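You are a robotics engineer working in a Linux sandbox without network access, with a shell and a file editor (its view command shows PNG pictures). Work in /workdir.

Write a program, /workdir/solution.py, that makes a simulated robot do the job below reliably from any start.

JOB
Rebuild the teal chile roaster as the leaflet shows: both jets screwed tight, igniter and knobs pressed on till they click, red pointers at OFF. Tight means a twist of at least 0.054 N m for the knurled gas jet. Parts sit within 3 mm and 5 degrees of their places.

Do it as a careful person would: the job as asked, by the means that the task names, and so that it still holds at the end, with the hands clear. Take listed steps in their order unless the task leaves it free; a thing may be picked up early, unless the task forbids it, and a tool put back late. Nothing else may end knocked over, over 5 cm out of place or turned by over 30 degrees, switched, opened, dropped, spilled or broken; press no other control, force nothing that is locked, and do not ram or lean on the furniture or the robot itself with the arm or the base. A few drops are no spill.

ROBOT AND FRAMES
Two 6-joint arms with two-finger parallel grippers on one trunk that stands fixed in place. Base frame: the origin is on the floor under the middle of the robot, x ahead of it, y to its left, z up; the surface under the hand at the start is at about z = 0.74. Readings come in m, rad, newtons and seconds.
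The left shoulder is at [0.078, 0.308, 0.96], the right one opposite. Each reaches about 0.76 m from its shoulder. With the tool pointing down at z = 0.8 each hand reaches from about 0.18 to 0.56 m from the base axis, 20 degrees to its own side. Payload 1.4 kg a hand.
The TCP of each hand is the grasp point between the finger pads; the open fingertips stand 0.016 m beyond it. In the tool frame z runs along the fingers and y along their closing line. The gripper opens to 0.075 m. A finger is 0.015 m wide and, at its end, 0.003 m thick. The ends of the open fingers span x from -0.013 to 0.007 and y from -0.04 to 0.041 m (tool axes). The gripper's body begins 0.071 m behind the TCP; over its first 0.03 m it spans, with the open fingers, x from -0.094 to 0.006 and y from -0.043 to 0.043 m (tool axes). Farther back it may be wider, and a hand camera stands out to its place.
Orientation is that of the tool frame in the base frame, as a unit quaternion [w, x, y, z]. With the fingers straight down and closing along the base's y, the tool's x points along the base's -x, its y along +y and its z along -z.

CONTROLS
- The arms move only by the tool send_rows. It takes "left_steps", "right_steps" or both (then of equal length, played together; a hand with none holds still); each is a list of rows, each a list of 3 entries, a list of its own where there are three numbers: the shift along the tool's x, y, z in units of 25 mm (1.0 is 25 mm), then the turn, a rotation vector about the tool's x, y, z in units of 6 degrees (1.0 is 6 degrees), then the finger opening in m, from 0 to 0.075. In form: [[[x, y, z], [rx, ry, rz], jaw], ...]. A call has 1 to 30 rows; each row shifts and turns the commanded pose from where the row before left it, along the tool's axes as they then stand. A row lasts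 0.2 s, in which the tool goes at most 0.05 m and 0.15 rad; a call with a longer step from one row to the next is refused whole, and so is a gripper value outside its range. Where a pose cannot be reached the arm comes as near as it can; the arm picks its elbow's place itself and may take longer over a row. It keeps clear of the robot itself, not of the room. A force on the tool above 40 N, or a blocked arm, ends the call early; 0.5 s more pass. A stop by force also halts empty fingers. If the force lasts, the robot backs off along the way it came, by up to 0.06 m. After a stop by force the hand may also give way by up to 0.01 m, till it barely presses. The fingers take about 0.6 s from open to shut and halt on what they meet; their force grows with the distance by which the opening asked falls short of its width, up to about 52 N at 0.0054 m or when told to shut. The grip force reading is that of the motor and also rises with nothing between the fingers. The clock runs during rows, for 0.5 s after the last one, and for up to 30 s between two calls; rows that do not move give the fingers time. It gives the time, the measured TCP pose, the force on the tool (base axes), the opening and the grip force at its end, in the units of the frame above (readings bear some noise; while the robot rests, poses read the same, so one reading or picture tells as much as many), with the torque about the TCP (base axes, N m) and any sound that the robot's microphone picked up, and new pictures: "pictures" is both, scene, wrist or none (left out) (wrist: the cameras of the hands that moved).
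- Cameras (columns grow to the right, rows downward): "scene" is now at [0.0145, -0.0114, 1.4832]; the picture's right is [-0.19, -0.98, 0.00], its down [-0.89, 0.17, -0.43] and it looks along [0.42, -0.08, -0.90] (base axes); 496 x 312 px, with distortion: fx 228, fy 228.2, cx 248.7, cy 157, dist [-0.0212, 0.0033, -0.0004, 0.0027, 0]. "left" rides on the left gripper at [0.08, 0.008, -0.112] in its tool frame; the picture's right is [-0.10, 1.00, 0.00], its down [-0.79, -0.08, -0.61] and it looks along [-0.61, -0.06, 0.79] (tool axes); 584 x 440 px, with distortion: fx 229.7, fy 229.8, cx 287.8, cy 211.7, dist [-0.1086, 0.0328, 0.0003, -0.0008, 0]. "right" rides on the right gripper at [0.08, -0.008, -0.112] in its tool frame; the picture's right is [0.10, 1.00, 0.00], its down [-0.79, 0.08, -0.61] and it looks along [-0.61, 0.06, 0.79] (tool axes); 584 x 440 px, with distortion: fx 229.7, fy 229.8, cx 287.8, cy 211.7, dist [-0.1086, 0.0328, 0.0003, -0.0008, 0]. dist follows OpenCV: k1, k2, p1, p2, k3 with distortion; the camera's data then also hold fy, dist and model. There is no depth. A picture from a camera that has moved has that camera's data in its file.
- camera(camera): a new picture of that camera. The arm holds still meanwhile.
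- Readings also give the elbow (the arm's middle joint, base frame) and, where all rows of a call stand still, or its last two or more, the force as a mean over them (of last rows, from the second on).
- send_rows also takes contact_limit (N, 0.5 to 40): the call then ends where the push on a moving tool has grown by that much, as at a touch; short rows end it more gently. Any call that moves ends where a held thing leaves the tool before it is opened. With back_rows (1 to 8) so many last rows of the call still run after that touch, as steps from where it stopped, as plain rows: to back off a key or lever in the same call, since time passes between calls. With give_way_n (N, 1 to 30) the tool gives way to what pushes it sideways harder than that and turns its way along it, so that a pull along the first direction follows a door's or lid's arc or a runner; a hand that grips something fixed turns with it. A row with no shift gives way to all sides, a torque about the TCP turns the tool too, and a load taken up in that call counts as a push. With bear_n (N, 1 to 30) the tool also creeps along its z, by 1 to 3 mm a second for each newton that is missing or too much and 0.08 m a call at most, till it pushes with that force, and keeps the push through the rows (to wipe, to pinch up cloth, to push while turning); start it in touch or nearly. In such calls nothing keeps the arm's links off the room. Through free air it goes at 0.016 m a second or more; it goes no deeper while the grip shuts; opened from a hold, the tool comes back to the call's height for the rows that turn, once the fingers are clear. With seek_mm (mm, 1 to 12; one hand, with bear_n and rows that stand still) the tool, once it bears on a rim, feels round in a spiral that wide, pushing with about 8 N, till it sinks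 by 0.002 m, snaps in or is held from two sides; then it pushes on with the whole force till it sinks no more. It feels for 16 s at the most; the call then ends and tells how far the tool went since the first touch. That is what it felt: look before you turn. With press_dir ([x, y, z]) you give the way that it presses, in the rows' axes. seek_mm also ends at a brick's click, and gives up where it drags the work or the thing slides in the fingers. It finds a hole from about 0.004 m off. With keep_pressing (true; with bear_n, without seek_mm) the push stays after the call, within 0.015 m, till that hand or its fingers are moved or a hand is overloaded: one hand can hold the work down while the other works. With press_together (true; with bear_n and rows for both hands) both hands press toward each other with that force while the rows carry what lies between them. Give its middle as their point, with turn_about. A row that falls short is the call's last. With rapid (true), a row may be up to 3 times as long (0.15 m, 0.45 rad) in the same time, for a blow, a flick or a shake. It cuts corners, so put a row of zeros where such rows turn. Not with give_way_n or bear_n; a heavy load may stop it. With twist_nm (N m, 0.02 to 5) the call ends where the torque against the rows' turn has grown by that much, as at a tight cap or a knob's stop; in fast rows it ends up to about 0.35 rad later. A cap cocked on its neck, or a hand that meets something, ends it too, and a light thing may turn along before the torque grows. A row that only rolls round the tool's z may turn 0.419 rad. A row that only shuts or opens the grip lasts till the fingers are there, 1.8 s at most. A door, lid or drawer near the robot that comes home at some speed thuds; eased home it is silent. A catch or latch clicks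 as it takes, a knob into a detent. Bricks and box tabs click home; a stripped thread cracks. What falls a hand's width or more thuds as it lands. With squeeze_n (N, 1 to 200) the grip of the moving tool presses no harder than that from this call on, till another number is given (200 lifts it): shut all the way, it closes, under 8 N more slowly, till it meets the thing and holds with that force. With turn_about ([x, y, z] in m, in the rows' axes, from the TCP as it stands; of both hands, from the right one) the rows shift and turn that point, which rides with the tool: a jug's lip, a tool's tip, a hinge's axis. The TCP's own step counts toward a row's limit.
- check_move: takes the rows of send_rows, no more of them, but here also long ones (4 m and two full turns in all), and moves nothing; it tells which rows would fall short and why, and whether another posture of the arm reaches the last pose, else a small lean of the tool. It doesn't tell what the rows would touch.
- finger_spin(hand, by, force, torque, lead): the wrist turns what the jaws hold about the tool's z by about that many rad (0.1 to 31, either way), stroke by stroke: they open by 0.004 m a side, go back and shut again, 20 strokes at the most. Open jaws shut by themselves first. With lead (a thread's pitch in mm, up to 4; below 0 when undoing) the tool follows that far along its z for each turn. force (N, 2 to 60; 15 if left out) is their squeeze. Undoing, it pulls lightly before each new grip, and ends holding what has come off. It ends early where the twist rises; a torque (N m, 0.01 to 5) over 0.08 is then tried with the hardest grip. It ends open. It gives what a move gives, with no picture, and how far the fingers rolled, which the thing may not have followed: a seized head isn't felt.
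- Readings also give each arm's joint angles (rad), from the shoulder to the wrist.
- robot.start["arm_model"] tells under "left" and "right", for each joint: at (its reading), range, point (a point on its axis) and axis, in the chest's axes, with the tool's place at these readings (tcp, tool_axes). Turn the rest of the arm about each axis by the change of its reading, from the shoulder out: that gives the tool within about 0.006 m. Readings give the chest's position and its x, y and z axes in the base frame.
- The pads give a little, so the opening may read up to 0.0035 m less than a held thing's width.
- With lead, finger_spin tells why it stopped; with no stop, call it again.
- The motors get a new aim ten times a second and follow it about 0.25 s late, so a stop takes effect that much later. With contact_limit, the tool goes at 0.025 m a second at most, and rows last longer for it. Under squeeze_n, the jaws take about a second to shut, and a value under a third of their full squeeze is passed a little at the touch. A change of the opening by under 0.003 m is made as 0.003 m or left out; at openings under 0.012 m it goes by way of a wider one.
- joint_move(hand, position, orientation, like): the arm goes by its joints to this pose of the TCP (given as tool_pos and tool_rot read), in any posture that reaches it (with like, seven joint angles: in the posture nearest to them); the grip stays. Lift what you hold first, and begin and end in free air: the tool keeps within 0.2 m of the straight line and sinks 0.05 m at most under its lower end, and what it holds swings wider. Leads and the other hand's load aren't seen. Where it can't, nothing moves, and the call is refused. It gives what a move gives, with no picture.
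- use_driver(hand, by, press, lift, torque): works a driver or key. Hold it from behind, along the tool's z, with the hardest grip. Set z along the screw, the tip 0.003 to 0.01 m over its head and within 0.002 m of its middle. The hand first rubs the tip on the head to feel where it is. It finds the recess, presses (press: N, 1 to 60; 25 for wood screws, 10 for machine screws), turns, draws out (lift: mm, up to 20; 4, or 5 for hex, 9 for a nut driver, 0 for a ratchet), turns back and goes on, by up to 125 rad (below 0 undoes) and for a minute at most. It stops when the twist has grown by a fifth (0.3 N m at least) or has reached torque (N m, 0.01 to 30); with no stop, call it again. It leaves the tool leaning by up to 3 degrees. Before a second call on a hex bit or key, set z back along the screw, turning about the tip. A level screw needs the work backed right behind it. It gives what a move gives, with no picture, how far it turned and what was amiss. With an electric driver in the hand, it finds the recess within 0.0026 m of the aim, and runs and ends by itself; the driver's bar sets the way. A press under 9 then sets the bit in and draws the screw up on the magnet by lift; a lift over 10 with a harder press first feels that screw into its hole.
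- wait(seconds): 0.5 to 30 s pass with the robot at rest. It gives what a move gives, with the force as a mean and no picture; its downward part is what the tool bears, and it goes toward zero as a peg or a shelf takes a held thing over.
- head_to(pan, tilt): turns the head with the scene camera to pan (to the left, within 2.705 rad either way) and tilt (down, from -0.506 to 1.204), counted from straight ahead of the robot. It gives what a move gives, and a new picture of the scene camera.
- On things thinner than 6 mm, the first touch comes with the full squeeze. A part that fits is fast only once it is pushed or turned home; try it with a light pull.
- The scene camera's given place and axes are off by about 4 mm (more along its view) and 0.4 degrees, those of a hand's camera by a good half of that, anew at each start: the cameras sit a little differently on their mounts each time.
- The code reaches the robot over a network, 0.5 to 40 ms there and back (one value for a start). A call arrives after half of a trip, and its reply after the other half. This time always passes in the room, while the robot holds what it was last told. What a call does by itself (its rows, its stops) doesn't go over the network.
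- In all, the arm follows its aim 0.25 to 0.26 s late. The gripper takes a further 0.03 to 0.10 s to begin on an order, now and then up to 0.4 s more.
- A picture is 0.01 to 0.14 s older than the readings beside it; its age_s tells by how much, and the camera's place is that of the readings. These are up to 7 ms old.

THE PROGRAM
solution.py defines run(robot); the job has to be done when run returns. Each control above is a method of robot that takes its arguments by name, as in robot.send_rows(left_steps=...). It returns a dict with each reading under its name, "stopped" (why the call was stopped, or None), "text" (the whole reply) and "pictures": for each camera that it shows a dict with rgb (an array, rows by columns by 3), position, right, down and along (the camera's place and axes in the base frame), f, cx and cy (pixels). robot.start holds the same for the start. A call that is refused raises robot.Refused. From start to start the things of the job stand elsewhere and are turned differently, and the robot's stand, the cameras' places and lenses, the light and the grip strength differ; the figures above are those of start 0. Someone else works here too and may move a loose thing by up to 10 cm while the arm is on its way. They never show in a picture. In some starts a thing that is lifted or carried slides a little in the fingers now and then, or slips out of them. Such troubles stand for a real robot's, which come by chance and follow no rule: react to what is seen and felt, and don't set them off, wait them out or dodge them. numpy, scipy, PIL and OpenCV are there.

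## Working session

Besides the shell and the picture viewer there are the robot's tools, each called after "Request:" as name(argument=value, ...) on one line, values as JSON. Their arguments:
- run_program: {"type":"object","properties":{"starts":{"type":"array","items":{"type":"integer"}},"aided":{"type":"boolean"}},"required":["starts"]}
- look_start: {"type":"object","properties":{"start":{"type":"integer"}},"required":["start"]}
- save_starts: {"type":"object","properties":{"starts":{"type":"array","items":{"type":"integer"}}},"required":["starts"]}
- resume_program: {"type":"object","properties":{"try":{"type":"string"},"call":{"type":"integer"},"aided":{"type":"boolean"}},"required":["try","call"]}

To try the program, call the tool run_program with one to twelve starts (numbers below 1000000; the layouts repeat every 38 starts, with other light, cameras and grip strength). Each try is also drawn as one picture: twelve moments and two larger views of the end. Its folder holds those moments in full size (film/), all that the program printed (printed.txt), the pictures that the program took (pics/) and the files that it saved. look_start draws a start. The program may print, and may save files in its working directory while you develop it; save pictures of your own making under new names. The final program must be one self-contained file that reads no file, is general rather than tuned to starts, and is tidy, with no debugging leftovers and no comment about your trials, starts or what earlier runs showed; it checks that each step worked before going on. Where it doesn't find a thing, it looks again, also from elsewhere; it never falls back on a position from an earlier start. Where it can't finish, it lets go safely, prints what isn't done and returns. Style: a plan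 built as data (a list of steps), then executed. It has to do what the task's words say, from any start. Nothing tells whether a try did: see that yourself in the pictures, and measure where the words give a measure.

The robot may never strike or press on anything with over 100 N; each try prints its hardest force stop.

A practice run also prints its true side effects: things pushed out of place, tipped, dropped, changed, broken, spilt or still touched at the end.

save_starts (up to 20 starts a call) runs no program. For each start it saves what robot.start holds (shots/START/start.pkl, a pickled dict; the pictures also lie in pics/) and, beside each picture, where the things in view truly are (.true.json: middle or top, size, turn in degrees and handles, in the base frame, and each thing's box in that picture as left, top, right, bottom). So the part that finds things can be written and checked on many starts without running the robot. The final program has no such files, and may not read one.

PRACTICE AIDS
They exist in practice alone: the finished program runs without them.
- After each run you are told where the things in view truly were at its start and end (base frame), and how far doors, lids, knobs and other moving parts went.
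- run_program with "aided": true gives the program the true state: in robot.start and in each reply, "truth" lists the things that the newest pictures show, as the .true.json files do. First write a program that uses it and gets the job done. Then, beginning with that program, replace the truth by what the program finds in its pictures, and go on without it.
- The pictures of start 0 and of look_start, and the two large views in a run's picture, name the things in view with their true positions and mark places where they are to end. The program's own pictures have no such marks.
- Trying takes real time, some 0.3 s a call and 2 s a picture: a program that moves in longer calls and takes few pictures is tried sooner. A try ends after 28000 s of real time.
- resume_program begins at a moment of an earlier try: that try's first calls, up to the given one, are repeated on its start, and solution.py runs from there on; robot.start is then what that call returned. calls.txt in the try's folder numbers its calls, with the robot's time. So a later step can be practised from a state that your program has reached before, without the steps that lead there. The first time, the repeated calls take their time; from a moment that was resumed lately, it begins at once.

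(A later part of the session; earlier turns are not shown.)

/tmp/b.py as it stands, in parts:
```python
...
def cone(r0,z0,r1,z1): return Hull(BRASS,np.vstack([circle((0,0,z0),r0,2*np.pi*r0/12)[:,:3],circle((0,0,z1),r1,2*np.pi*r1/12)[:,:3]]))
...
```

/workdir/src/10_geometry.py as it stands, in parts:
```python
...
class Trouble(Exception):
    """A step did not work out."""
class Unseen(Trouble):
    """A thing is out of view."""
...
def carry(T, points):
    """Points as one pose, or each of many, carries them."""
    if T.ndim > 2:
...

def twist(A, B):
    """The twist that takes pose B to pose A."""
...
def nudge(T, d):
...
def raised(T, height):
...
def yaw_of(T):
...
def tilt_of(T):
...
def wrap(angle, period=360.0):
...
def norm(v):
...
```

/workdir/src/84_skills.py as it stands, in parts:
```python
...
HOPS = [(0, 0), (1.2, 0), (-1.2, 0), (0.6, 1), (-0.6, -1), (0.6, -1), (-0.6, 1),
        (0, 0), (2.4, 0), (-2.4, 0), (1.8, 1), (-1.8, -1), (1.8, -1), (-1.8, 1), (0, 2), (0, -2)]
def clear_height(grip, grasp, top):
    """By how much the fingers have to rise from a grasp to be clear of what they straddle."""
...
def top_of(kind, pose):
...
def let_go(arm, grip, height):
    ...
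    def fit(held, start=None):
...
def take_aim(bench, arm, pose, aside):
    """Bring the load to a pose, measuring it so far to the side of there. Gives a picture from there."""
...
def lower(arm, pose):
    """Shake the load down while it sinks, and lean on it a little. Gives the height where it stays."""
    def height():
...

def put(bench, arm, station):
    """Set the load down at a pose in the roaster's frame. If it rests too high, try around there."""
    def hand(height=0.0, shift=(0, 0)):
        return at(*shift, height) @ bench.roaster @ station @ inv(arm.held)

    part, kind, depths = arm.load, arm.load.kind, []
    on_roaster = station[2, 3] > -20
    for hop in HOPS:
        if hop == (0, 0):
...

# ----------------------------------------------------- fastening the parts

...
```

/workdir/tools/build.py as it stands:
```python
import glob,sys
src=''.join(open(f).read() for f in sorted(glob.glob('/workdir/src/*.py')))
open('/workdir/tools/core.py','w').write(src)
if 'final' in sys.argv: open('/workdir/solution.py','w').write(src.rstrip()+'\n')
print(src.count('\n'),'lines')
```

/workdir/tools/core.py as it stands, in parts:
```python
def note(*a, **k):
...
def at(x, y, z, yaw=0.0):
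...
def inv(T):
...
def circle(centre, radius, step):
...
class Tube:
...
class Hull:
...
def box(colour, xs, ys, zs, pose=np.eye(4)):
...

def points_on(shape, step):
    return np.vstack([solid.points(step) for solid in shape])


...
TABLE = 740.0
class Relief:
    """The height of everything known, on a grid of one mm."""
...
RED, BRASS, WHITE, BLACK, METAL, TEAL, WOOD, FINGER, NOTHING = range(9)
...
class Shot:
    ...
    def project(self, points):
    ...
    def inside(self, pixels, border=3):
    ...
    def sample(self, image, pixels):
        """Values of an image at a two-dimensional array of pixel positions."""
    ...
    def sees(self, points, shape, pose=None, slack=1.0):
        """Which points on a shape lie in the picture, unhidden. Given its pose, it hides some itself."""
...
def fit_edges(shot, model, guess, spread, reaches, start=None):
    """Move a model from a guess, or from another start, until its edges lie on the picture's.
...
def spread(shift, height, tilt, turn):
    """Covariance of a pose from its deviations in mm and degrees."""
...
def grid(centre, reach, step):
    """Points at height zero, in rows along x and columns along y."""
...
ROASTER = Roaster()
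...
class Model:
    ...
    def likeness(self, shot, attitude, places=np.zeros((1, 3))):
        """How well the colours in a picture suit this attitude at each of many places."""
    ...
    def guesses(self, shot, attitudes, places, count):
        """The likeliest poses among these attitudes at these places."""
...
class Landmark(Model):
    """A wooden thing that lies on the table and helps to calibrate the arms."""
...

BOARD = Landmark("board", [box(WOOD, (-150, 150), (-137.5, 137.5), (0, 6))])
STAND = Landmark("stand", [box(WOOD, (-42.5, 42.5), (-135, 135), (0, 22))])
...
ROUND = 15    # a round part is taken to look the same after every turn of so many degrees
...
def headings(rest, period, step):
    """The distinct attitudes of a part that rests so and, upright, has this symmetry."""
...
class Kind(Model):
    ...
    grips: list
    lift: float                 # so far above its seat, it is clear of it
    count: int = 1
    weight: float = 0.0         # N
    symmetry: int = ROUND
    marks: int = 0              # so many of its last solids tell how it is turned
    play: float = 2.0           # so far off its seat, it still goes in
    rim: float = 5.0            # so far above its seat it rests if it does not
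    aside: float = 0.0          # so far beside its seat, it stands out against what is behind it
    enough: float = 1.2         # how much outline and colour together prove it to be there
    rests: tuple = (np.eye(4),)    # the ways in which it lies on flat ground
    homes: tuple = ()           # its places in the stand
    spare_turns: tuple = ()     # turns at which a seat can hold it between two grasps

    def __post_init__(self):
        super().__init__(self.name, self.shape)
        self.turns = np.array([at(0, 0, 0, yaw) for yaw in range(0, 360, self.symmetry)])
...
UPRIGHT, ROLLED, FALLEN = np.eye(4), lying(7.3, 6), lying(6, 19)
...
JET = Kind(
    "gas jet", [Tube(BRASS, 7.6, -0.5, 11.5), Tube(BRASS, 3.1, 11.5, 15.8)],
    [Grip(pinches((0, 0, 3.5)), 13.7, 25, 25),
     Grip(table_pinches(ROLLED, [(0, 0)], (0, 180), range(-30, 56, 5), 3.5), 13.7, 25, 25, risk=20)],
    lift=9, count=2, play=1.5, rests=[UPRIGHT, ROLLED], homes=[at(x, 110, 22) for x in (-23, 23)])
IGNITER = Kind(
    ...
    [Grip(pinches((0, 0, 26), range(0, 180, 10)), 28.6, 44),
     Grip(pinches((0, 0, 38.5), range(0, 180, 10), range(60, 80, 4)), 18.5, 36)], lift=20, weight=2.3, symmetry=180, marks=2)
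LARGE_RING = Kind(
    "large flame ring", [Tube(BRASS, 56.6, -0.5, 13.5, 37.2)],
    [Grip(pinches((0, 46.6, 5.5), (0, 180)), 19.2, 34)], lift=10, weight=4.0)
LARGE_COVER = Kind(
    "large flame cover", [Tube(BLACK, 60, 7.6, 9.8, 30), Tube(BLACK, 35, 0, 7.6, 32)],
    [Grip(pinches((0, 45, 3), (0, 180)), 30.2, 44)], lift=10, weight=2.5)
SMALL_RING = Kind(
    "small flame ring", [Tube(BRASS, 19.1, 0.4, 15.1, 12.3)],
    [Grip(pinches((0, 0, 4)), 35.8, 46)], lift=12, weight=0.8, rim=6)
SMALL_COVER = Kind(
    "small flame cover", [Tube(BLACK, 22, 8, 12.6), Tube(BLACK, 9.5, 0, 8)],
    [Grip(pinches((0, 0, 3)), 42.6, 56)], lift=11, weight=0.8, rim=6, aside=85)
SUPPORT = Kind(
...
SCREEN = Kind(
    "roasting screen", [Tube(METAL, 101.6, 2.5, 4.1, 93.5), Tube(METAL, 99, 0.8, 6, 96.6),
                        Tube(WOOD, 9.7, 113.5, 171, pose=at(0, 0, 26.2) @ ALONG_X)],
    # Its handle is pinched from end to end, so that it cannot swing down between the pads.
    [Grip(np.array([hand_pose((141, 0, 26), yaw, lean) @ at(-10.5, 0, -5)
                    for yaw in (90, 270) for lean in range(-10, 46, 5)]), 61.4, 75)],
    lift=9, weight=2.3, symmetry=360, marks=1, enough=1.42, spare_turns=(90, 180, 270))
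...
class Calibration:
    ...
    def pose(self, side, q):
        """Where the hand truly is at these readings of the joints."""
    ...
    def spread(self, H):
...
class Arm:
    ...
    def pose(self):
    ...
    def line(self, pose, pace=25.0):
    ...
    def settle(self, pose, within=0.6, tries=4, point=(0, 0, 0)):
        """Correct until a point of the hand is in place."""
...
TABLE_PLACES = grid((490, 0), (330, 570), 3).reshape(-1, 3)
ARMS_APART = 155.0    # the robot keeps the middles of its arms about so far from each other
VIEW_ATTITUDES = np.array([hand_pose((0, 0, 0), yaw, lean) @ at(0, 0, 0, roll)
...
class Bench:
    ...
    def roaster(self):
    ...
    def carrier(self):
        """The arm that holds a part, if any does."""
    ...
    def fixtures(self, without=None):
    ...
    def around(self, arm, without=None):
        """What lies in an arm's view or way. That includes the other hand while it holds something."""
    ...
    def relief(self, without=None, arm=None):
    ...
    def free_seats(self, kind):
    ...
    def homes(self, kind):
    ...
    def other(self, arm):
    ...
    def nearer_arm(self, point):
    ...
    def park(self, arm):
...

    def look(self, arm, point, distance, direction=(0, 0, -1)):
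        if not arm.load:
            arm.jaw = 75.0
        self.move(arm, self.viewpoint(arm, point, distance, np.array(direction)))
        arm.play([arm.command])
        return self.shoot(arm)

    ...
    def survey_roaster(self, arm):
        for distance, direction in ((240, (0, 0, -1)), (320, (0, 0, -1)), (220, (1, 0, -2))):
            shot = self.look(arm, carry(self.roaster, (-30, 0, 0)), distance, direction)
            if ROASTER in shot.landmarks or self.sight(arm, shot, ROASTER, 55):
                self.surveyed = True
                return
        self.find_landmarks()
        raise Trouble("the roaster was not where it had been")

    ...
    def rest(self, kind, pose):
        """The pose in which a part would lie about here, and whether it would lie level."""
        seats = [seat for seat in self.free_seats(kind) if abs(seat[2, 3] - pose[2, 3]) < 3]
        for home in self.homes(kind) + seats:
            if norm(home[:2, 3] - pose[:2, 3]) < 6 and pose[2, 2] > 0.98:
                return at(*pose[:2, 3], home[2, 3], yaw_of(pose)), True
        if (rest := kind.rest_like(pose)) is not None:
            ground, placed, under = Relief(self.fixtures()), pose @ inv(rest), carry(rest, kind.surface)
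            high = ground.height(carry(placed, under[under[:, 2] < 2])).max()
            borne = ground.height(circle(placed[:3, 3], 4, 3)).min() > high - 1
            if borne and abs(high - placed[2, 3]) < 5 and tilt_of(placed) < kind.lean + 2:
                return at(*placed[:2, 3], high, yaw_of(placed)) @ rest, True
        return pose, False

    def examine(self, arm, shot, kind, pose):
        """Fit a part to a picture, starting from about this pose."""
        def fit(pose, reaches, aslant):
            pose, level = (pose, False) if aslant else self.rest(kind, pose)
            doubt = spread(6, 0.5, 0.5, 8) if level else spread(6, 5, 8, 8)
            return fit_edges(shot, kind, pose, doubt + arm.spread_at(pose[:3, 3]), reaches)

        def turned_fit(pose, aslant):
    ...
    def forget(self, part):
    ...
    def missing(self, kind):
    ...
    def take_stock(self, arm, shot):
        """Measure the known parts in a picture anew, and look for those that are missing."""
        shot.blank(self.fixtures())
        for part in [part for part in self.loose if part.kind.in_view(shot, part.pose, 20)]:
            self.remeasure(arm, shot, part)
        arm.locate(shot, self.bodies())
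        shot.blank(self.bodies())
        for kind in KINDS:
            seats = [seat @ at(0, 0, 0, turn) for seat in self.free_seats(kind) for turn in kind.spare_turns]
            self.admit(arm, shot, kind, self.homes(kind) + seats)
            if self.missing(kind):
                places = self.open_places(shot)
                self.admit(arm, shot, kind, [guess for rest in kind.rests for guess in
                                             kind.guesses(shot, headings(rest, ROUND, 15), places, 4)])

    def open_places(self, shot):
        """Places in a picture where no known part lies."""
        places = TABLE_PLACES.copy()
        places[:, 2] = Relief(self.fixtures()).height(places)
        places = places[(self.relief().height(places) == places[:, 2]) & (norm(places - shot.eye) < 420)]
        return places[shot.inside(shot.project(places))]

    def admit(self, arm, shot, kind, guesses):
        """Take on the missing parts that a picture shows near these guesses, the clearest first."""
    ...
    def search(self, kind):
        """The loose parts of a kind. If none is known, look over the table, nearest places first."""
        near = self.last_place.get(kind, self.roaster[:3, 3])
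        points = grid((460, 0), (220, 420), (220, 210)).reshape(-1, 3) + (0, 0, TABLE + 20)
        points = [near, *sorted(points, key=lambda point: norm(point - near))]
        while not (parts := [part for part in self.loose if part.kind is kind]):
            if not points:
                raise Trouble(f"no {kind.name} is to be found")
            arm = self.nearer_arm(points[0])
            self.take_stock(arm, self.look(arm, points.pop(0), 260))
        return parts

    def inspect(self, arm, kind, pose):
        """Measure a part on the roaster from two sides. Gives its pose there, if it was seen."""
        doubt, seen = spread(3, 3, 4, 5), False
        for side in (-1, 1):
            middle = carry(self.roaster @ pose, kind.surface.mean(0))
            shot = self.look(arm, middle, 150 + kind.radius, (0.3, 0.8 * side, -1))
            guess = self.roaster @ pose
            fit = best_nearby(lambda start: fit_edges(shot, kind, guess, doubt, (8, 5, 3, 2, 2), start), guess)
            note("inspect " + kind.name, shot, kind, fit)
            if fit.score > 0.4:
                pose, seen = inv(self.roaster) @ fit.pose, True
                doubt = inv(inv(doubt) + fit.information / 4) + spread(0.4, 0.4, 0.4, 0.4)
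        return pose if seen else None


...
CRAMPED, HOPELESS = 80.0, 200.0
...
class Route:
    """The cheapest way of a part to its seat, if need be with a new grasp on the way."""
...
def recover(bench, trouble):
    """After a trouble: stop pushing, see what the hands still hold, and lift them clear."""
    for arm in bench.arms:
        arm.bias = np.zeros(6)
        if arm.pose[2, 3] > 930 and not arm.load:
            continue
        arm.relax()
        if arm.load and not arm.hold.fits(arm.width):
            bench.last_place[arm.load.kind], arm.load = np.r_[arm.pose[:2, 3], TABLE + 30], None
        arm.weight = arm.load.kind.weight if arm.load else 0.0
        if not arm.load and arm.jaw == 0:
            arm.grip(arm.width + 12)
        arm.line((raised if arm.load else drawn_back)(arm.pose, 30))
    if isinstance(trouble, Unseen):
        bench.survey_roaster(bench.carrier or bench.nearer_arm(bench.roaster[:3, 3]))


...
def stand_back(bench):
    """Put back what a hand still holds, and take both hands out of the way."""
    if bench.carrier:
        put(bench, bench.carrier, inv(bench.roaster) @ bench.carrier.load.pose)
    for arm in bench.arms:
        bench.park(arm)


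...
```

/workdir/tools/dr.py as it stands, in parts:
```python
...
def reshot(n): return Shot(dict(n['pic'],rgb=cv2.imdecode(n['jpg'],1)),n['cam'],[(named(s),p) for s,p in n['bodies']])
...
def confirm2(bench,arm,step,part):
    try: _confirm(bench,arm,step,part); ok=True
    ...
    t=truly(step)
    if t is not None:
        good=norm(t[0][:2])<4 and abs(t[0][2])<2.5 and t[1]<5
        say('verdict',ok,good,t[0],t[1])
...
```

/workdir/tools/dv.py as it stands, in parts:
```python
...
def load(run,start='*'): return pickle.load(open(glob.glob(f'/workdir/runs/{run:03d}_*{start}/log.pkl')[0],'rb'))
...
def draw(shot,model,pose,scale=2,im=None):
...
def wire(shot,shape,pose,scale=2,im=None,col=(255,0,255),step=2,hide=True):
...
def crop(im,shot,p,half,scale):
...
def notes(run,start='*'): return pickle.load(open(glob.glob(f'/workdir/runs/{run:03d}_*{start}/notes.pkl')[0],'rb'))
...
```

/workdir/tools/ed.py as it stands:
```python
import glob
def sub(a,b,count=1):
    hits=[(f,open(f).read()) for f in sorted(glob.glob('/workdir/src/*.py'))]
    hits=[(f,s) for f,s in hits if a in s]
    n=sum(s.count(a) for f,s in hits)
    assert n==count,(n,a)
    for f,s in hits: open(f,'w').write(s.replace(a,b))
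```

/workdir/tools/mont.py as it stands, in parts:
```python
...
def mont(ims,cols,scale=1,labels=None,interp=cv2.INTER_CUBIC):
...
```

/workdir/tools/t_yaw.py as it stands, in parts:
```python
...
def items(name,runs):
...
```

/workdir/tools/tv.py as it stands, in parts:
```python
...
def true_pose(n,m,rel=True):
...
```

```bash
cd /workdir/tools; cat > /tmp/e2.py <<'E'
from ed import sub
sub('for yaw in (90, 270) for lean in range(-10, 46, 5)]), 61.4, 75)','for yaw in (90, 270) for lean in range(-10, 56, 5)]), 61.4, 75)')
# put
old=open('/workdir/src/84_skills.py').read()
a=old.index('def put(bench, arm, station):'); b=old.index('# ----------------------------------------------------- fastening')
new='''def seek(bench, arm, station):
    """Lower the load to a pose and, while it rests too high, to others around. Tells whether it went in."""
    def hand(height=0.0):
        return at(*shift, height) @ bench.roaster @ place @ inv(arm.held)

    kind, place, depths, shift = arm.load.kind, inv(bench.roaster) @ station, [], (0, 0)
    on_roaster = place[2, 3] > -20
    for hop in HOPS[:8] if kind.steady else HOPS:
        arm.weight = kind.weight
        if depths:
            arm.line(hand(kind.lift + 6))
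        if hop == (0, 0):
            shift = (0, 0)
            shot = take_aim(bench, arm, hand(kind.lift + 8), kind.aside * on_roaster)
        if on_roaster and ROASTER not in shot.landmarks and not bench.surveyed:
            raise Unseen("the roaster is not where it was")
        ahead = (bench.roaster @ place - shot.pose)[:2, 3]
        shift = kind.play * np.array([ahead, ahead[::-1] * (-1, 1)]).T @ hop / norm(ahead)
        arm.settle(hand(kind.lift), 0.5, 4, arm.held[:3, 3])
        note("poised", bench, arm, place, shift)
        if kind is SCREEN:
            arm.settle(hand(), 0.5, 4, arm.held[:3, 3])    # nothing guides it, so it is steered all the way
            note("lowered", bench, arm, place, 0.0)
            return True
        depths.append(lower(arm, hand()))
        note("lowered", bench, arm, place, depths[-1])
        if depths[-1] < (max(0.55 * kind.rim, max(depths) - 0.7 * kind.rim) if on_roaster else 6):
            return True
    arm.failures.append(hand())
    return False


def set_down(bench, arm):
    part = arm.load
    part.pose = arm.pose @ arm.held
    let_go(arm, arm.hold, clear_height(arm.hold, arm.pose, top_of(part.kind, part.pose)))
    bench.loose.append(part)
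    return part


def put_back(bench):
    """Set the part in the hand down where it was taken."""
    seek(bench, bench.carrier, bench.carrier.load.pose)
    part = set_down(bench, bench.carrier)
    part.pose = bench.rest(part.kind, part.pose)[0]


def sits_right(step, pose, room):
    off, turn = (pose - step.seat)[:3, 3], wrap(yaw_of(inv(step.seat) @ pose), step.kind.symmetry)
    note("confirm", off, tilt_of(pose), turn)
    return (norm(off[:2]) < room and abs(off[2]) < max(3, 0.4 * step.kind.rim) and tilt_of(pose) < step.kind.lean
            and (abs(turn) < 4.2 or step.kind.symmetry == ROUND))


def confirm(bench, arm, step, part):
    """Look whether a part sits on its seat, if in doubt from more sides, and book it so."""
    # At first the part is asked to sit well inside the 3 mm, since this measure has its own error.
    room = min(3.0, 2.2 + 0.25 * bench.rejected.count(step))
    guess, poses = inv(bench.roaster) @ part.pose, []
    for directions in ((LEFTWARD, RIGHTWARD), (FORWARD, DOWNWARD)):
        if (pose := bench.inspect(arm, step.kind, guess, directions)) is not None:
            poses.append(pose)
            mean = nudge(pose, twist(poses[0], pose) / 2)
            part.pose = bench.roaster @ mean
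            if sits_right(step, mean, room):
                bench.loose.remove(part)
                return bench.fitted.append(step)
    if not poses:
        bench.forget(part)
    bench.rejected.append(step)
    raise Trouble(f"the {step.kind.name} does not sit right")


def deliver(bench, step):
    """Bring the part in the hand to its seat, or to where a hand can take it better."""
    arm, part = bench.carrier, bench.carrier.load
    route = Route(bench, part, step)
    note("station", route.cost, route.final, route.station)
    if route.cost > 2 * HOPELESS:
        return put_back(bench)
    if not seek(bench, arm, route.station) and not part.kind.steady:
        if part.pose[2, 3] < ROASTER.level - 20:
            put_back(bench)
        raise Trouble(f"the {part.kind.name} does not go into its seat")
    set_down(bench, arm)
    if route.final:
        confirm(bench, arm, step, part)
    else:
        part.pose = bench.rest(part.kind, part.pose)[0]


'''
open('/workdir/src/84_skills.py','w').write(old[:a]+new+old[b:])
sub('''    if bench.carrier:
        put(bench, bench.carrier, inv(bench.roaster) @ bench.carrier.load.pose)
    for arm in bench.arms:
        bench.park(arm)
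''','''    if bench.carrier:
        put_back(bench)
    for arm in bench.arms:
        bench.park(arm)
''')
sub('''    aside: float = 0.0 ''','''    steady: bool = False        # whether it stays put if it is let go up there
    aside: float = 0.0 ''')
sub('''lift=20, weight=2.3, symmetry=180, marks=2)''','''
    lift=20, weight=2.3, symmetry=180, marks=2, steady=True)''')
sub('18.5, 36)], \n','18.5, 36)],\n')
sub('lift=10, weight=4.0)','lift=10, weight=4.0, steady=True)')
sub('lift=10, weight=2.5)','lift=10, weight=2.5, steady=True)')
sub('lift=12, weight=0.8, rim=6)','lift=12, weight=0.8, rim=6, steady=True)')
sub('weight=0.8, rim=6, aside=85)','weight=0.8, rim=6, steady=True, aside=85)')
# inspect
sub('''    def inspect(self, arm, kind, pose):
        """Measure a part on the roaster from two sides. Gives its pose there, if it was seen."""
        doubt, seen = spread(3, 3, 4, 5), False
        for side in (-1, 1):
            middle = carry(self.roaster @ pose, kind.surface.mean(0))
            shot = self.look(arm, middle, 150 + kind.radius, (0.3, 0.8 * side, -1))
''','''    def study(self, part):
        """Tell from three sides how a small part lies, where one picture leaves that open."""
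        kind, arm, middle = part.kind, self.nearer_arm(part.pose[:3, 3]), part.kind.surface.mean(0)
        point = carry(part.pose, middle)
        ground = Relief(self.fixtures()).height(point)
        poses = [at(*(point - carry(attitude, middle))[:2], ground) @ attitude
                 for rest in kind.rests for attitude in headings(rest, kind.symmetry, 30)]
        scores = np.zeros(len(poses))
        for direction in (LEFTWARD, RIGHTWARD, FORWARD):
            shot = self.look(arm, point, 130, direction)
            fits = [self.examine(arm, shot, kind, pose) for pose in poses]
            scores += [fit.score for fit in fits]
            poses = [self.rest(kind, fit.pose)[0] if fit.score > 0.4 else pose for fit, pose in zip(fits, poses)]
            note("study " + kind.name, shot, kind, fits[scores.argmax()], scores)
        part.pose = poses[scores.argmax()]

    def inspect(self, arm, kind, pose, directions):
        """Measure a part on the roaster from some sides. Gives its pose there, if it was seen."""
        doubt, seen = spread(3, 3, 4, 5), False
        for direction in directions:
            middle = carry(self.roaster @ pose, kind.surface.mean(0))
            shot = self.look(arm, middle, 150 + kind.radius, direction)
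''')
sub('''ARMS_APART = ''','''LEFTWARD, RIGHTWARD, FORWARD, DOWNWARD = (0.3, 0.8, -1), (0.3, -0.8, -1), (0.9, 0, -1), (0, 0, -1)    # looks
ARMS_APART = ''')
sub('def look(self, arm, point, distance, direction=(0, 0, -1)):','def look(self, arm, point, distance, direction=DOWNWARD):')
sub('((240, (0, 0, -1)), (320, (0, 0, -1)), (220, (1, 0, -2)))','((240, DOWNWARD), (320, DOWNWARD), (220, FORWARD))')
sub('((LEFTWARD, RIGHTWARD), (FORWARD, DOWNWARD))','((RIGHTWARD, LEFTWARD), (FORWARD, DOWNWARD))')
# stock
sub('''            seats = [seat @ at(0, 0, 0, turn) for seat in self.free_seats(kind) for turn in kind.spare_turns]
            self.admit(arm, shot, kind, self.homes(kind) + seats)
            if self.missing(kind):
                places = self.open_places(shot)
                self.admit(arm, shot, kind, [guess for rest in kind.rests for guess in
                                             kind.guesses(shot, headings(rest, ROUND, 15), places, 4)])

    def open_places(self, shot):
        """Places in a picture where no known part lies."""
        places = TABLE_PLACES.copy()
        places[:, 2] = Relief(self.fixtures()).height(places)
        places = places[(self.relief().height(places) == places[:, 2]) & (norm(places - shot.eye) < 420)]
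        return places[shot.inside(shot.project(places))]
''','''            # The roaster's top is full of fittings, so it is searched only for what was lost up there.
            lost_high = kind in self.last_place and self.last_place[kind][2] > ROASTER.level - 20
            seats = [seat @ at(0, 0, 0, turn) for seat in self.free_seats(kind)
                     for turn in {0, *kind.spare_turns} if lost_high]
            self.admit(arm, shot, kind, self.homes(kind) + seats)
            if self.missing(kind):
                places = self.open_places(shot)
                places = places[lost_high | (places[:, 2] < ROASTER.level - 20)]
                self.admit(arm, shot, kind, [guess for rest in kind.rests[:1 if kind is JET else None] for guess in
                                             kind.guesses(shot, headings(rest, ROUND, 15), places, 4)])

    def open_places(self, shot):
        """Places in a picture where no known part lies."""
        places = TABLE_PLACES.copy()
        places[:, 2] = Relief(self.fixtures()).height(places)
        places = places[(self.relief().height(places) == places[:, 2]) & (norm(places - shot.eye) < 420)]
        return places[shot.inside(shot.project(places))]
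''')
sub('''        near = self.last_place.get(kind, self.roaster[:3, 3])
        points = grid((460, 0), (220, 420), (220, 210)).reshape(-1, 3) + (0, 0, TABLE + 20)
        points = [near, *sorted(points, key=lambda point: norm(point - near))]
        while not (parts := [part for part in self.loose if part.kind is kind]):
            if not points:
                raise Trouble(f"no {kind.name} is to be found")
            arm = self.nearer_arm(points[0])
            self.take_stock(arm, self.look(arm, points.pop(0), 260))
        return parts
''','''        near = np.r_[self.last_place.get(kind, self.roaster[:3, 3])[:2], TABLE + 20]
        points = grid((460, 0), (220, 420), (220, 210)).reshape(-1, 3) + (0, 0, TABLE + 20)
        points = [near, *sorted(points, key=lambda point: norm(point - near))]
        while not (parts := [part for part in self.loose if part.kind is kind]):
            if not points:
                self.last_place[kind] = self.roaster[:3, 3]
                raise Trouble(f"no {kind.name} is to be found")
            arm = self.nearer_arm(points[0])
            self.take_stock(arm, self.look(arm, points.pop(0), 260))
        for part in parts if kind is JET else ():
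            if all(norm((part.pose - place)[:3, 3]) > 6 for place in self.homes(kind) + self.free_seats(kind)):
                self.study(part)
        return parts
''')
sub('''bench.last_place[arm.load.kind], arm.load = np.r_[arm.pose[:2, 3], TABLE + 30], None''','''bench.last_place[arm.load.kind], arm.load = arm.pose[:3, 3], None''')
# aslant
sub('''                return at(*placed[:2, 3], high, yaw_of(placed)) @ rest, True
        return pose, False
''','''                return at(*placed[:2, 3], high, yaw_of(placed)) @ rest, True
        return self.grounded(kind, pose), False

    def grounded(self, kind, pose):
        """A pose brought into touch with the table or the board, if it lies in them or just above."""
        points = carry(pose, kind.surface)
        floor = Relief(self.fixtures()).height(points + circle((0, 0, 0), 3, 3)[:, None, :3]).min(0)
        rise = (np.minimum(floor, TABLE + BOARD_TOP) - points[:, 2]).max()
        return raised(pose, rise if rise > -6 else 0)
''')
sub('pose, level = (pose, False) if aslant else self.rest(kind, pose)','pose, level = (self.grounded(kind, pose), False) if aslant else self.rest(kind, pose)')
sub('spread(6, 5, 8, 8)','spread(6, 3, 8, 8)')
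sub('''BOARD = Landmark("board", [box(WOOD, (-150, 150), (-137.5, 137.5), (0, 6))])''','''BOARD_TOP = 6.0
BOARD = Landmark("board", [box(WOOD, (-150, 150), (-137.5, 137.5), (0, BOARD_TOP))])''')
# jet
sub('''    "gas jet", [Tube(BRASS, 7.6, -0.5, 11.5), Tube(BRASS, 3.1, 11.5, 15.8)],
''','''    "gas jet", [Tube(BRASS, 7.6, 0, 11.8), cone(BRASS, (7.4, 11.8), (2, 15.4)), Tube(BLACK, 3, -0.1, 0)],
''')
sub('''def points_on(shape, step):''','''def cone(colour, *rims):
    """A solid between circles around the z axis, each given by its radius and height."""
    return Hull(colour, np.vstack([circle((0, 0, z), r, r / 2)[:, :3] for r, z in rims]))


def points_on(shape, step):''')
sub('lift=9, count=2, play=1.5, rests=[UPRIGHT, ROLLED], homes','lift=9, count=2, play=1.5, enough=1.1, rests=[UPRIGHT, ROLLED],\n    homes')
E
PYTHONPATH=. python /tmp/e2.py && python build.py && cat t_det.py t_load.py t_insp.py | head -90
```

```text
2214 lines
import sys; sys.path.insert(0,'/workdir/tools')
from fake import *
S=set32(); res=[]; ims=[]; lab=[]
starts=list(map(int,sys.argv[1:]))
for s in starts:
    sc=[o for o in S if o['s']==s and o['tag']=='scene'][0]
    b=fake_bench(s,False,L=None); b.loose=[]; c=b.calibration
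    c.put(BOARD,overview(setshot(sc),BOARD).pose,3,.5)
    for side in SHOULDER: c.covariance[np.ix_(*[c.STATES[side]]*2)]*=0.02
    truth=[t for t in sc['truth'] if t['name'] in KINDNAMES]
    for i,o in enumerate(S):
        if o['s']!=s or o['tag'] not in('survey','close'): continue
        arm=b.arms[o['side']=='right']; arm.q=inverse(arm.side,o['hand']); arm.width=o['width']; arm.mount=inv(o['hand'])@o['cam']
        c.state[c.STATES[arm.side]]=0; c.moved_to(arm.side,arm.q); c.state[c.STATES[arm.side]]=0
        sh=Shot(o['pic'],None); arm.locate(sh,b.bodies()); log=[]
        core.note=lambda tag,*a:log.append((tag,a))
        t0=time.time()
        ok=[l.name for l in LANDMARKS if b.sight(arm,sh,l)]
        b.take_stock(arm,sh); _=[p for p in b.loose if min([norm(carry(p.pose,(p.kind.surface.min(0)+p.kind.surface.max(0))/2)[:2]-1000*np.array(t['centre'][:2])) for t in truth if kind_of(t) is p.kind]+[999])<12]
        txt=[]
        for tag,a in log:
            f=a[2]
            if tag.startswith('sight'): txt.append('%s %.2f/%d s%.0f'%(tag[6:],f.score,f.count,a[4])); continue
            k=a[1]; cand=[t for t in truth if kind_of(t) is k]
            mid=carry(f.pose,(k.surface.min(0)+k.surface.max(0))/2)
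            d=min([norm(mid[:2]-1000*np.array(t['centre'][:2])) for t in cand]+[999])
            lk=a[3]-f.score if len(a)>3 else 2; acc=f.score>0.45 and f.count>15 and f.score+lk>k.enough; res.append((k.name,f.score,d,f.count,i,lk,norm(mid-sh.eye)))
            if (d>9 and acc) or (d<9 and not acc and len(a)==3):
                txt.append('!%s %.2f/%d d%.0f'%(k.name,f.score,f.count,d)); ims.append(crop(draw(sh,k,f.pose,3),sh,mid,45,3)[...,::-1]); lab.append('%d %s %.2f L%.2f d%.0f'%(i,k.name[:9],f.score,lk,d))
        print(s,i,o['side'],o['tag'],len(b.loose),'t%.1f'%(time.time()-t0),'; '.join(txt),flush=True)
    print('   missing',[(k.name,b.missing(k)) for k in KINDS if b.missing(k)],[(p.kind.name[:9],fmt(p.pose), np.round(p.pose[:3,2],1)) for p in b.loose if p.pose[2,2]<0.999])
if ims: cv2.imwrite('/workdir/v/det%d.png'%starts[0],mont(ims[:42],7,1,lab))
pickle.dump(res,open('/tmp/det%d.pkl'%starts[0],'wb'))
"""in-hand fit bias: error (away from camera, left, up) of a refit from the logged pose"""
import sys; sys.path.insert(0,'/workdir/tools')
from tv import *
runs=eval(sys.argv[1]); names=sys.argv[2:]
rows={}
for r in runs:
  for f in sorted(glob.glob(f'/workdir/runs/{r:03d}_start*/notes.pkl')):
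    cnt={}
    for n in pickle.load(open(f,'rb')):
        if not n['tag'].startswith('load'): continue
        m=model_of(n['tag'])
        if names and not any(x in m.name for x in names): continue
        cnt[m]=cnt.get(m,0)+1
        if cnt[m]>2: continue
        s=reshot(n); T=true_pose(n,m); hand=s.bodies[0][1]
        if norm((T-n['pose'])[:3,3])>9: continue
        held=inv(hand)@T; lever=np.eye(6); lever[:3,3:]=np.cross(np.eye(3),(held-PADS)[:3,3]).T; lever=np.kron(np.eye(2),hand[:3,:3])@lever
        doubt=lever@np.diag(np.r_[2,0.7,1.2,np.radians([1.5,3,2])]**2)@lever.T
        fit=fit_edges(s,m,T,doubt,(9,6,4,3,2,2))
        e=carry(fit.pose,middle(m))-carry(T,middle(m)); a=(T-s.pose)[:2,3]; a/=norm(a)
        e0=carry(n['pose'],middle(m))-carry(T,middle(m))
        rows.setdefault(m.name,[]).append([e[:2]@a,a[0]*e[1]-a[1]*e[0],e[2],fit.score,e0[:2]@a,a[0]*e0[1]-a[1]*e0[0],e0[2]])
for k,v in rows.items():
    v=np.array(v); print(k.ljust(18),len(v),'new',np.median(v[:,:3],0),'+-',v[:,:3].std(0),'s%.2f'%np.median(v[:,3]),'logged',np.median(v[:,4:],0),'+-',v[:,4:].std(0))
import sys; sys.path.insert(0,'/workdir/tools')
from dims import *
HEIGHT={'gas jet':16,'igniter':32,'burner body':43,'large flame ring':14,'large flame cover':12,'small flame ring':14,'small flame cover':14,'pan support':77,'gas knob':28,'roasting screen':36}
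def mid(k): m=middle(k).copy(); m[2]=HEIGHT[k.name]/2; return m
def pairs(name,runs):
    d=gather(name,runs); out=[]
    for a,b in zip(d,d[1:]):
        if a[3].split('#')[0]==b[3].split('#')[0] and 0<int(b[3].split('#')[1])-int(a[3].split('#')[1])<=4: out.append((a,b))
    return out
def trial(pair,rng,reaches,size=1.0):
    k=pair[0][4]; off=np.r_[rng.normal(0,1.2,2),rng.normal(0,1.5),np.radians(rng.normal(0,2,2)),0]*size; doubt=spread(3,3,4,5); sc=[]
    for s,p,yaw,tag,_ in pair:
        T=at(*p,yaw)@frame(-mid(k)); guess=nudge(T,off)
        fit=best_nearby(lambda start: fit_edges(s,k,guess,doubt,reaches,start),guess); sc.append(fit.score)
        if fit.score>0.4: off=twist(fit.pose,T); doubt=inv(inv(doubt)+fit.information/4)+spread(0.4,0.4,0.4,0.4)
    return [norm(off[:2]),off[2],np.degrees(norm(off[3:5])),min(sc)]
if __name__=='__main__':
  for k in KINDS:
    P=pairs(k.name,eval(sys.argv[1]))[:8]
    if not P: continue
    for sat,reaches in eval(sys.argv[2]):
        core.SAT=sat; rng=np.random.default_rng(0); E=np.array([trial(p,rng,reaches) for p in P for _ in range(max(2,12//len(P)))])
        print('%-18s'%k.name,len(P),sat,reaches,'lat %.1f/%.1f z %.1f+-%.1f/%.1f tilt %.1f/%.1f score %.2f/%.2f'%(E[:,0].mean(),E[:,0].max(),E[:,1].mean(),E[:,1].std(),abs(E[:,1]).max(),E[:,2].mean(),E[:,2].max(),E[:,3].mean(),E[:,3].min()),flush=True)
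```

```bash
cd /workdir/tools; cat > /tmp/e3.py <<'E'
from ed import sub
sub('''        bench.survey_roaster(bench.carrier or bench.nearer_arm(bench.roaster[:3, 3]))
''','''        arm = bench.carrier or bench.nearer_arm(bench.roaster[:3, 3])
        try:
            bench.survey_roaster(arm)
        except Unseen:
            bench.survey_roaster(bench.other(arm))
''')
E
PYTHONPATH=. python /tmp/e3.py && python build.py && sed -i 's/good=norm(t\[0\]\[:2\])<4 /good=norm(t[0][:2])<3.3 /' dr.py && python -m pyflakes core.py 2>&1 | head; python t_det.py 1 6 2>&1 | cut -c1-220 | tail -24; python t_insp.py "[46]" "[(0,(8,5,3,2,2))]"
```

```text
2218 lines
python3.13: No module named pyflakes
1 8 left close 8 t1.1 roaster 0.74/265 s2; board 0.98/236 s5; stand 0.00/0 s0
1 9 left close 8 t0.8 roaster 0.66/278 s6; board 0.96/221 s6; stand 0.00/0 s0
1 12 right survey 14 t1.2 roaster 0.63/269 s7; board 0.90/21 s2; stand 0.88/226 s2; !roasting screen 0.86/347 d51
1 13 right survey 15 t0.8 roaster 0.72/154 s1; board 0.00/0 s0; stand 0.93/101 s7
1 14 right close 15 t0.9 roaster 0.65/194 s4; board 0.80/31 s1; stand 0.95/190 s4
1 15 right close 15 t1.8 roaster 0.69/279 s3; board 0.60/12 s1; stand 0.96/178 s1
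1 16 right close 15 t0.3 roaster 0.60/350 s10; board 0.00/0 s0; stand 0.99/208 s1
1 17 right close 15 t0.8 roaster 0.72/334 s12; board 0.00/0 s0; stand 0.97/259 s2
1 18 right close 15 t1.7 roaster 0.69/268 s19; board 0.00/0 s0; stand 0.94/255 s3; !gas jet 0.41/36 d0
   missing [] [('burner bo', '(762.3 206.1 745.7 | yaw -0.4 tilt 6.2)', array([ 0.1, -0. ,  1. ]))]
6 34 left survey 3 t3.1 roaster 0.66/184 s15; board 0.76/265 s3; stand 0.00/0 s0
6 35 left survey 6 t2.5 roaster 0.80/343 s12; board 0.93/177 s2; stand 0.00/0 s0
6 36 left close 6 t2.6 roaster 0.00/0 s0; board 0.67/226 s18; stand 0.00/0 s0
6 37 left close 6 t1.7 roaster 0.55/24 s2; board 0.94/350 s5; stand 0.00/0 s0
6 38 left close 6 t1.3 roaster 0.60/196 s2; board 0.96/249 s3; stand 0.00/0 s0
6 39 left close 6 t2.5 roaster 0.71/260 s5; board 0.88/196 s2; stand 0.00/0 s0
6 42 right survey 13 t1.8 roaster 0.89/321 s21; board 0.59/25 s1; stand 0.90/239 s1
6 43 right survey 14 t1.0 roaster 0.88/120 s2; board 0.00/0 s0; stand 0.00/0 s0
6 44 right close 14 t0.4 roaster 0.79/137 s6; board 0.93/42 s1; stand 0.99/174 s1
6 45 right close 14 t1.1 roaster 0.87/206 s7; board 0.69/50 s1; stand 0.98/180 s2
6 46 right close 14 t0.8 roaster 0.86/307 s10; board 0.53/18 s0; stand 0.99/166 s1
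6 47 right close 14 t0.5 roaster 0.83/333 s14; board 0.40/18 s2; stand 0.94/257 s2
6 48 right close 14 t0.8 roaster 0.86/302 s17; board 0.00/0 s0; stand 0.95/252 s4
   missing [('burner body', 1)] [('igniter', '(485.2 -240.3 746.0 | yaw 51.8 tilt 90.0)', array([0.6, 0.8, 0. ]))]
roasting screen    8 0 (8, 5, 3, 2, 2) lat 1.0/1.5 z 0.5+-0.5/1.3 tilt 0.5/0.9 score 0.71/0.67
large flame cover  8 0 (8, 5, 3, 2, 2) lat 0.6/0.9 z -0.4+-0.1/0.6 tilt 0.4/0.6 score 0.73/0.66
large flame ring   8 0 (8, 5, 3, 2, 2) lat 0.6/0.9 z -0.1+-0.3/0.5 tilt 0.5/0.6 score 0.85/0.79
burner body        8 0 (8, 5, 3, 2, 2) lat 0.7/1.0 z -1.1+-0.3/1.5 tilt 0.2/0.4 score 0.75/0.60
pan support        8 0 (8, 5, 3, 2, 2) lat 1.5/3.7 z -0.2+-0.9/1.8 tilt 1.2/7.2 score 0.81/0.22
small flame cover  8 0 (8, 5, 3, 2, 2) lat 1.0/3.1 z -1.5+-1.2/2.8 tilt 1.9/4.9 score 0.65/0.50
gas knob           8 0 (8, 5, 3, 2, 2) lat 2.5/3.1 z 1.2+-0.3/1.8 tilt 0.8/1.8 score 0.78/0.74
small flame ring   8 0 (8, 5, 3, 2, 2) lat 0.6/1.0 z 0.3+-0.4/0.8 tilt 0.8/2.0 score 0.84/0.77
igniter            8 0 (8, 5, 3, 2, 2) lat 1.5/3.2 z -0.2+-0.6/1.7 tilt 1.7/4.8 score 0.57/0.46
gas jet            8 0 (8, 5, 3, 2, 2) lat 1.0/1.6 z -0.5+-0.3/1.1 tilt 3.1/5.7 score 0.74/0.55
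```

```bash
cd /workdir/tools; python t_load.py "[46]" jet screen; cat > /tmp/j.py <<'E'
import sys; sys.path.insert(0,'/workdir/tools')
from tv import *
out={}
for f in sorted(glob.glob('/workdir/runs/046_start*/notes.pkl')):
    for n in pickle.load(open(f,'rb')):
        if n['tag'] in('stock gas jet','again gas jet'):
            s=reshot(n); T=true_pose(n,JET); d=norm((T-n['pose'])[:3,3])
            fit=fit_edges(s,JET,n['pose'],spread(6,1,1,8),(9,6,4,3,2,2))
            out.setdefault((n['tag'],d<9),[]).append((fit.score,fit.score+JET.likeness(s,fit.pose)[0]))
for k,v in out.items(): v=np.array(v); print(k,len(v),np.percentile(v,[0,10,50,90,100],axis=0).T.round(2).tolist())
E
python /tmp/j.py
```

```text
gas jet            24 new [-0.3  0.1 -0.2] +- [0.7 0.4 0.4] s0.83 logged [-1.1 -0.3  0.8] +- [1.3 0.6 1.3]
roasting screen    19 new [-0.2 -1.   1.3] +- [1.7 2.1 1.8] s0.68 logged [-2.4  0.1  2.2] +- [2.4 2.4 2.1]
('stock gas jet', np.False_) 94 [[0.23, 0.41, 0.61, 0.82, 0.92], [0.4, 0.79, 1.31, 1.63, 1.83]]
('again gas jet', np.True_) 32 [[0.44, 0.6, 0.77, 0.95, 1.0], [0.94, 1.15, 1.5, 1.77, 1.86]]
('stock gas jet', np.True_) 72 [[0.27, 0.49, 0.69, 0.97, 1.0], [0.35, 1.08, 1.51, 1.82, 1.93]]
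('again gas jet', np.False_) 46 [[0.0, 0.16, 0.51, 0.73, 0.82], [0.0, 0.22, 1.25, 1.54, 1.73]]
```

```bash
cd /workdir/tools; cat > /tmp/j.py <<'E'
import sys; sys.path.insert(0,'/workdir/tools')
from tv import *
ims=[];lab=[]
for f in sorted(glob.glob('/workdir/runs/046_start*/notes.pkl')):
    seen=set()
    for n in pickle.load(open(f,'rb')):
        if n['tag'] in('stock gas jet',):
            s=reshot(n); T=true_pose(n,JET); d=norm((T-n['pose'])[:3,3])
            P=at(*n['pose'][:2,3],n['pose'][2,3]-(0 if n['pose'][2,2]>0.5 else 7))
            fit=fit_edges(s,JET,P,spread(6,1,1,8),(9,6,4,3,2,2)); e=fit.score+JET.likeness(s,fit.pose)[0]
            if d>9 and e>1.1 and fit.score>0.45 and n['n'] not in seen:
                seen.add(n['n']); ims.append(crop(draw(s,JET,fit.pose,3),s,fit.pose[:3,3],25,3)[...,::-1]); lab.append('%s#%d %.2f d%.0f'%(f.split('/')[-2][9:],n['n'],e,d))
print(len(ims)); cv2.imwrite('/workdir/v/a.png',mont(ims[:24],8,1,lab))
E
python /tmp/j.py
```

```text
17
```

View /workdir/v/a.png

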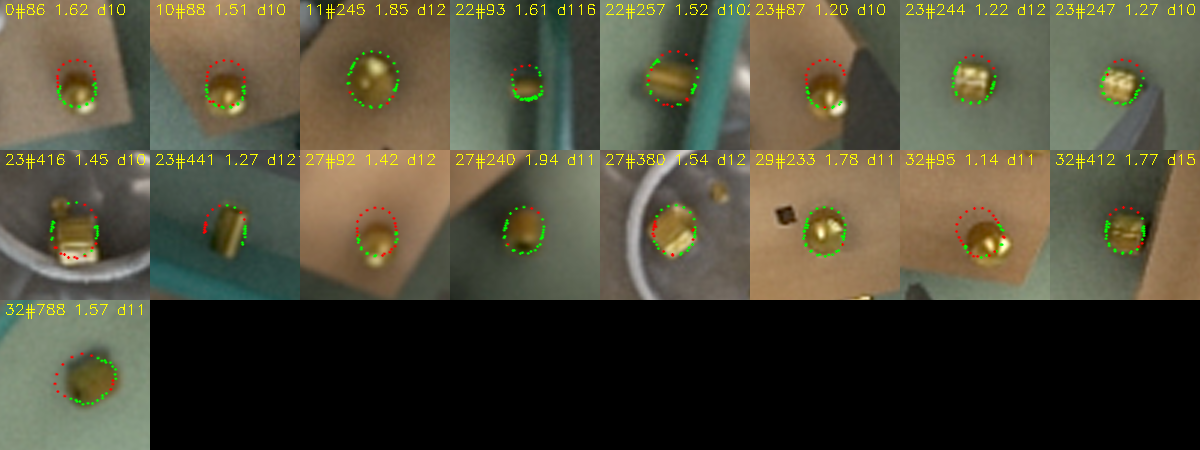

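```bash
cd /workdir/tools; grep -n "gas jet" ../runs/046_start22/log.txt | sed -n 1,22p | cut -c1-200; cat > /tmp/j.py <<'E'
import sys; sys.path.insert(0,'/workdir/tools')
from tv import *
ims=[];lab=[]
for n in pickle.load(open('/workdir/runs/046_start22/notes.pkl','rb')):
    if n['tag']=='stock gas jet' and n['n'] in(93,257) and n['n'] not in lab:
        s=reshot(n); ims.append(big(s,1)[...,::-1]); lab.append(n['n']); print(fmt(inv(n['roaster'])@n['pose']))
cv2.imwrite('/workdir/v/a.png',np.hstack(ims))
E
python /tmp/j.py
```

```text
45:#93 t133 stock gas jet (516.1 -240.3 762.0 | yaw 0.3 tilt 0.0) s0.64 n19 1.27 | err [-1.9 -5.3 -0. ] tilt 0
46:#93 t133 stock gas jet (460.4 -119.2 740.7 | yaw 0.0 tilt 0.9) s0.65 n19 1.33 | err [-11.5 115.7 -21.3] tilt 0
47:#93 t133 stock gas jet (476.3 -232.4 769.3 | yaw -131.7 tilt 90.0) s0.55 n28 1.31 | err [-1.  -3.4 -0.7] tilt 0
48:#93 t133 stock gas jet (471.8 -230.9 769.3 | yaw -102.4 tilt 90.0) s0.61 n27 1.31 | err [-1.9 -3.7 -0.7] tilt 0
49:#93 t133 stock gas jet (476.2 -240.4 769.3 | yaw 169.9 tilt 90.0) s0.60 n33 1.08 | err [-3.7 -4.  -0.7] tilt 0
50:#93 t133 stock gas jet (469.7 -242.1 762.0 | yaw -0.0 tilt 0.0) s0.58 n20 1.07 | err [-2.3 -7.1 -0. ] tilt 0
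51:#93 t133 stock gas jet (470.0 -239.4 762.0 | yaw -0.0 tilt 0.0) s0.65 n20 1.05 | err [-2.  -4.4 -0. ] tilt 0
52:#93 t133 stock gas jet (466.5 -245.2 769.3 | yaw 61.8 tilt 90.0) s0.32 n30 0.96 | err [-1.7 -3.2 -0.7] tilt 0
53:#93 t133 stock gas jet (469.8 -251.3 762.0 | yaw 0.0 tilt 0.0) s0.32 n19 0.75 | err [ -2.2 -16.3   0. ] tilt 0
81:#103 t164 ===== seat_part screw in the left gas jet real 228 cpu 25
85:#107 t180 again gas jet (517.3 -236.3 761.8 | yaw 0.4 tilt 0.0) s0.96 n29 | err [-0.7 -1.3 -0.2] tilt 0
91:#115 t194 load gas jet (354.8 -25.3 817.6 | yaw -8.5 tilt 0.4) s0.85 n20 (-0.1 0.3 0.1 | -0.1 -0.4 0.0) | err [-3.1 -0.3 -0.4] rel [ 0.6 -0.3 -0.4] true [-1.4 25.5 18. ] tilt 0
101:#143 t249 inspect gas jet (355.8 -28.5 802.4 | yaw -8.8 tilt 4.2) s0.98 n45 | err [-3.   1.1 -0.7] rel [ 0.3  0.8 -0.7] true [ 0.2 21.7  3. ] tilt 0
104:#146 t255 inspect gas jet (355.4 -28.2 802.7 | yaw -8.9 tilt 3.7) s0.83 n47 | err [-3.3  1.2 -0.4] rel [ 0.   0.8 -0.4] true [ 0.2 21.7  3. ] tilt 0
107:#146 t255 ===== screw screw in the left gas jet real 323 cpu 28
163:#252 t421 ===== seat_part screw in the right gas jet real 509 cpu 28
165:#252 t421 TROUBLE the gas jet lies where no hand can take it
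168:#257 t427 stock gas jet (463.0 -135.6 740.0 | yaw -0.0 tilt 0.0) s0.68 n28 1.65 | err [ -9.   99.4 -22. ] tilt 0
169:#257 t427 stock gas jet (463.0 -135.6 740.0 | yaw -0.0 tilt 0.0) s0.68 n28 0.68 | err [ -9.   99.4 -22. ] tilt 0
170:#257 t427 stock gas jet (463.0 -135.6 740.0 | yaw 0.0 tilt 0.0) s0.68 n28 0.68 | err [ -9.   99.4 -22. ] tilt 0
171:#257 t427 stock gas jet (455.8 -135.3 747.3 | yaw -10.2 tilt 89.9) s0.70 n38 0.70 | err [ -8.3  98.3 -22.7] tilt 0
172:#257 t427 stock gas jet (467.4 -141.0 747.3 | yaw 130.6 tilt 90.0) s0.48 n38 0.48 | err [ -9.8 100.1 -22.7] tilt 0
(190.8 -164.1 -38.0 | yaw 8.9 tilt 0.0)
(122.9 -67.2 -60.0 | yaw 8.8 tilt 0.0)
```

View /workdir/v/a.png

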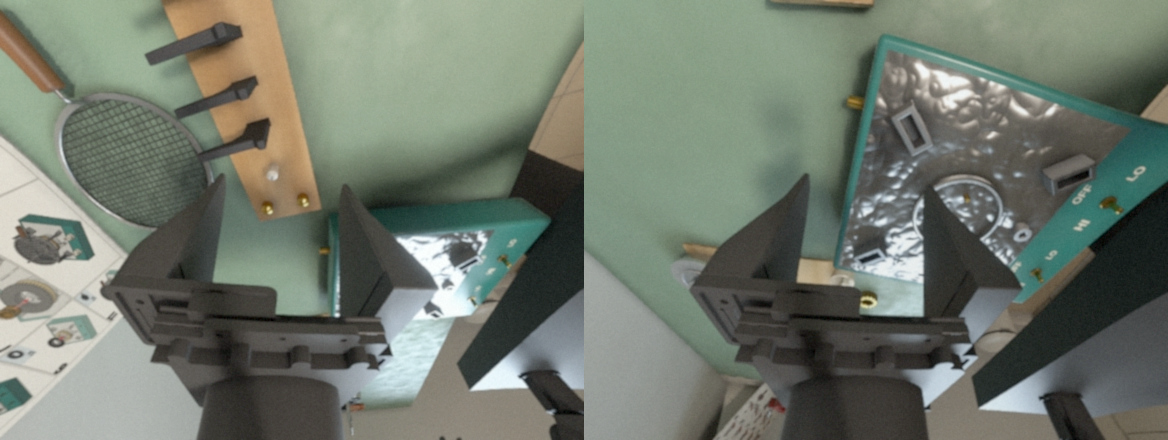

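```bash
cd /workdir/tools; cat > /tmp/j.py <<'E'
import sys; sys.path.insert(0,'/workdir/tools')
from tv import *
from scipy.optimize import minimize
S=[]
for f in sorted(glob.glob('/workdir/runs/046_start*/notes.pkl'))[::2]:
    seen=set()
    for n in pickle.load(open(f,'rb')):
        if n['tag']=='sight roaster' and n['n'] not in seen:
            seen.add(n['n']); e=carry(inv(n['pose']),n['cam'][:3,3])
            if e[0]>135 and e[2]<330:
                s=reshot(n); p=carry(n['pose'],np.array([[120,-65,-35.]]))
                if s.sees(p,None).all() and s.inside(s.project(p),30).all(): S.append((s,n['pose']))
    if len(S)>16: break
print(len(S))
ims=[]
def shape(y,z,r,x1): return [Tube(BRASS,r,110,x1,pose=at(0,y,z)@ALONG_X)]
best=[]
for y in range(-80,-50,2):
  for z in range(-54,-14,2):
    P=np.array([[x,y,z] for x in(116,119,122)],float)
    best.append((sum(s.sample(s.likeness[BRASS],s.project(carry(T,P))[None]).mean() for s,T in S),y,z))
print(sorted(best)[-5:]); _,y,z=max(best)
for s,T in S[:16]: ims.append(crop(wire(s,shape(y,z,6,128),T,3,step=4),s,carry(T,(120,y,z)),25,3)[...,::-1])
cv2.imwrite('/workdir/v/a.png',mont(ims,8,1,['']*16))
E
python /tmp/j.py
```

```text
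15
[(np.float32(11.779315), -70, -32), (np.float32(11.89919), -70, -30), (np.float32(11.91179), -70, -34), (np.float32(12.487233), -72, -28), (np.float32(12.674613), -70, -28)]
```

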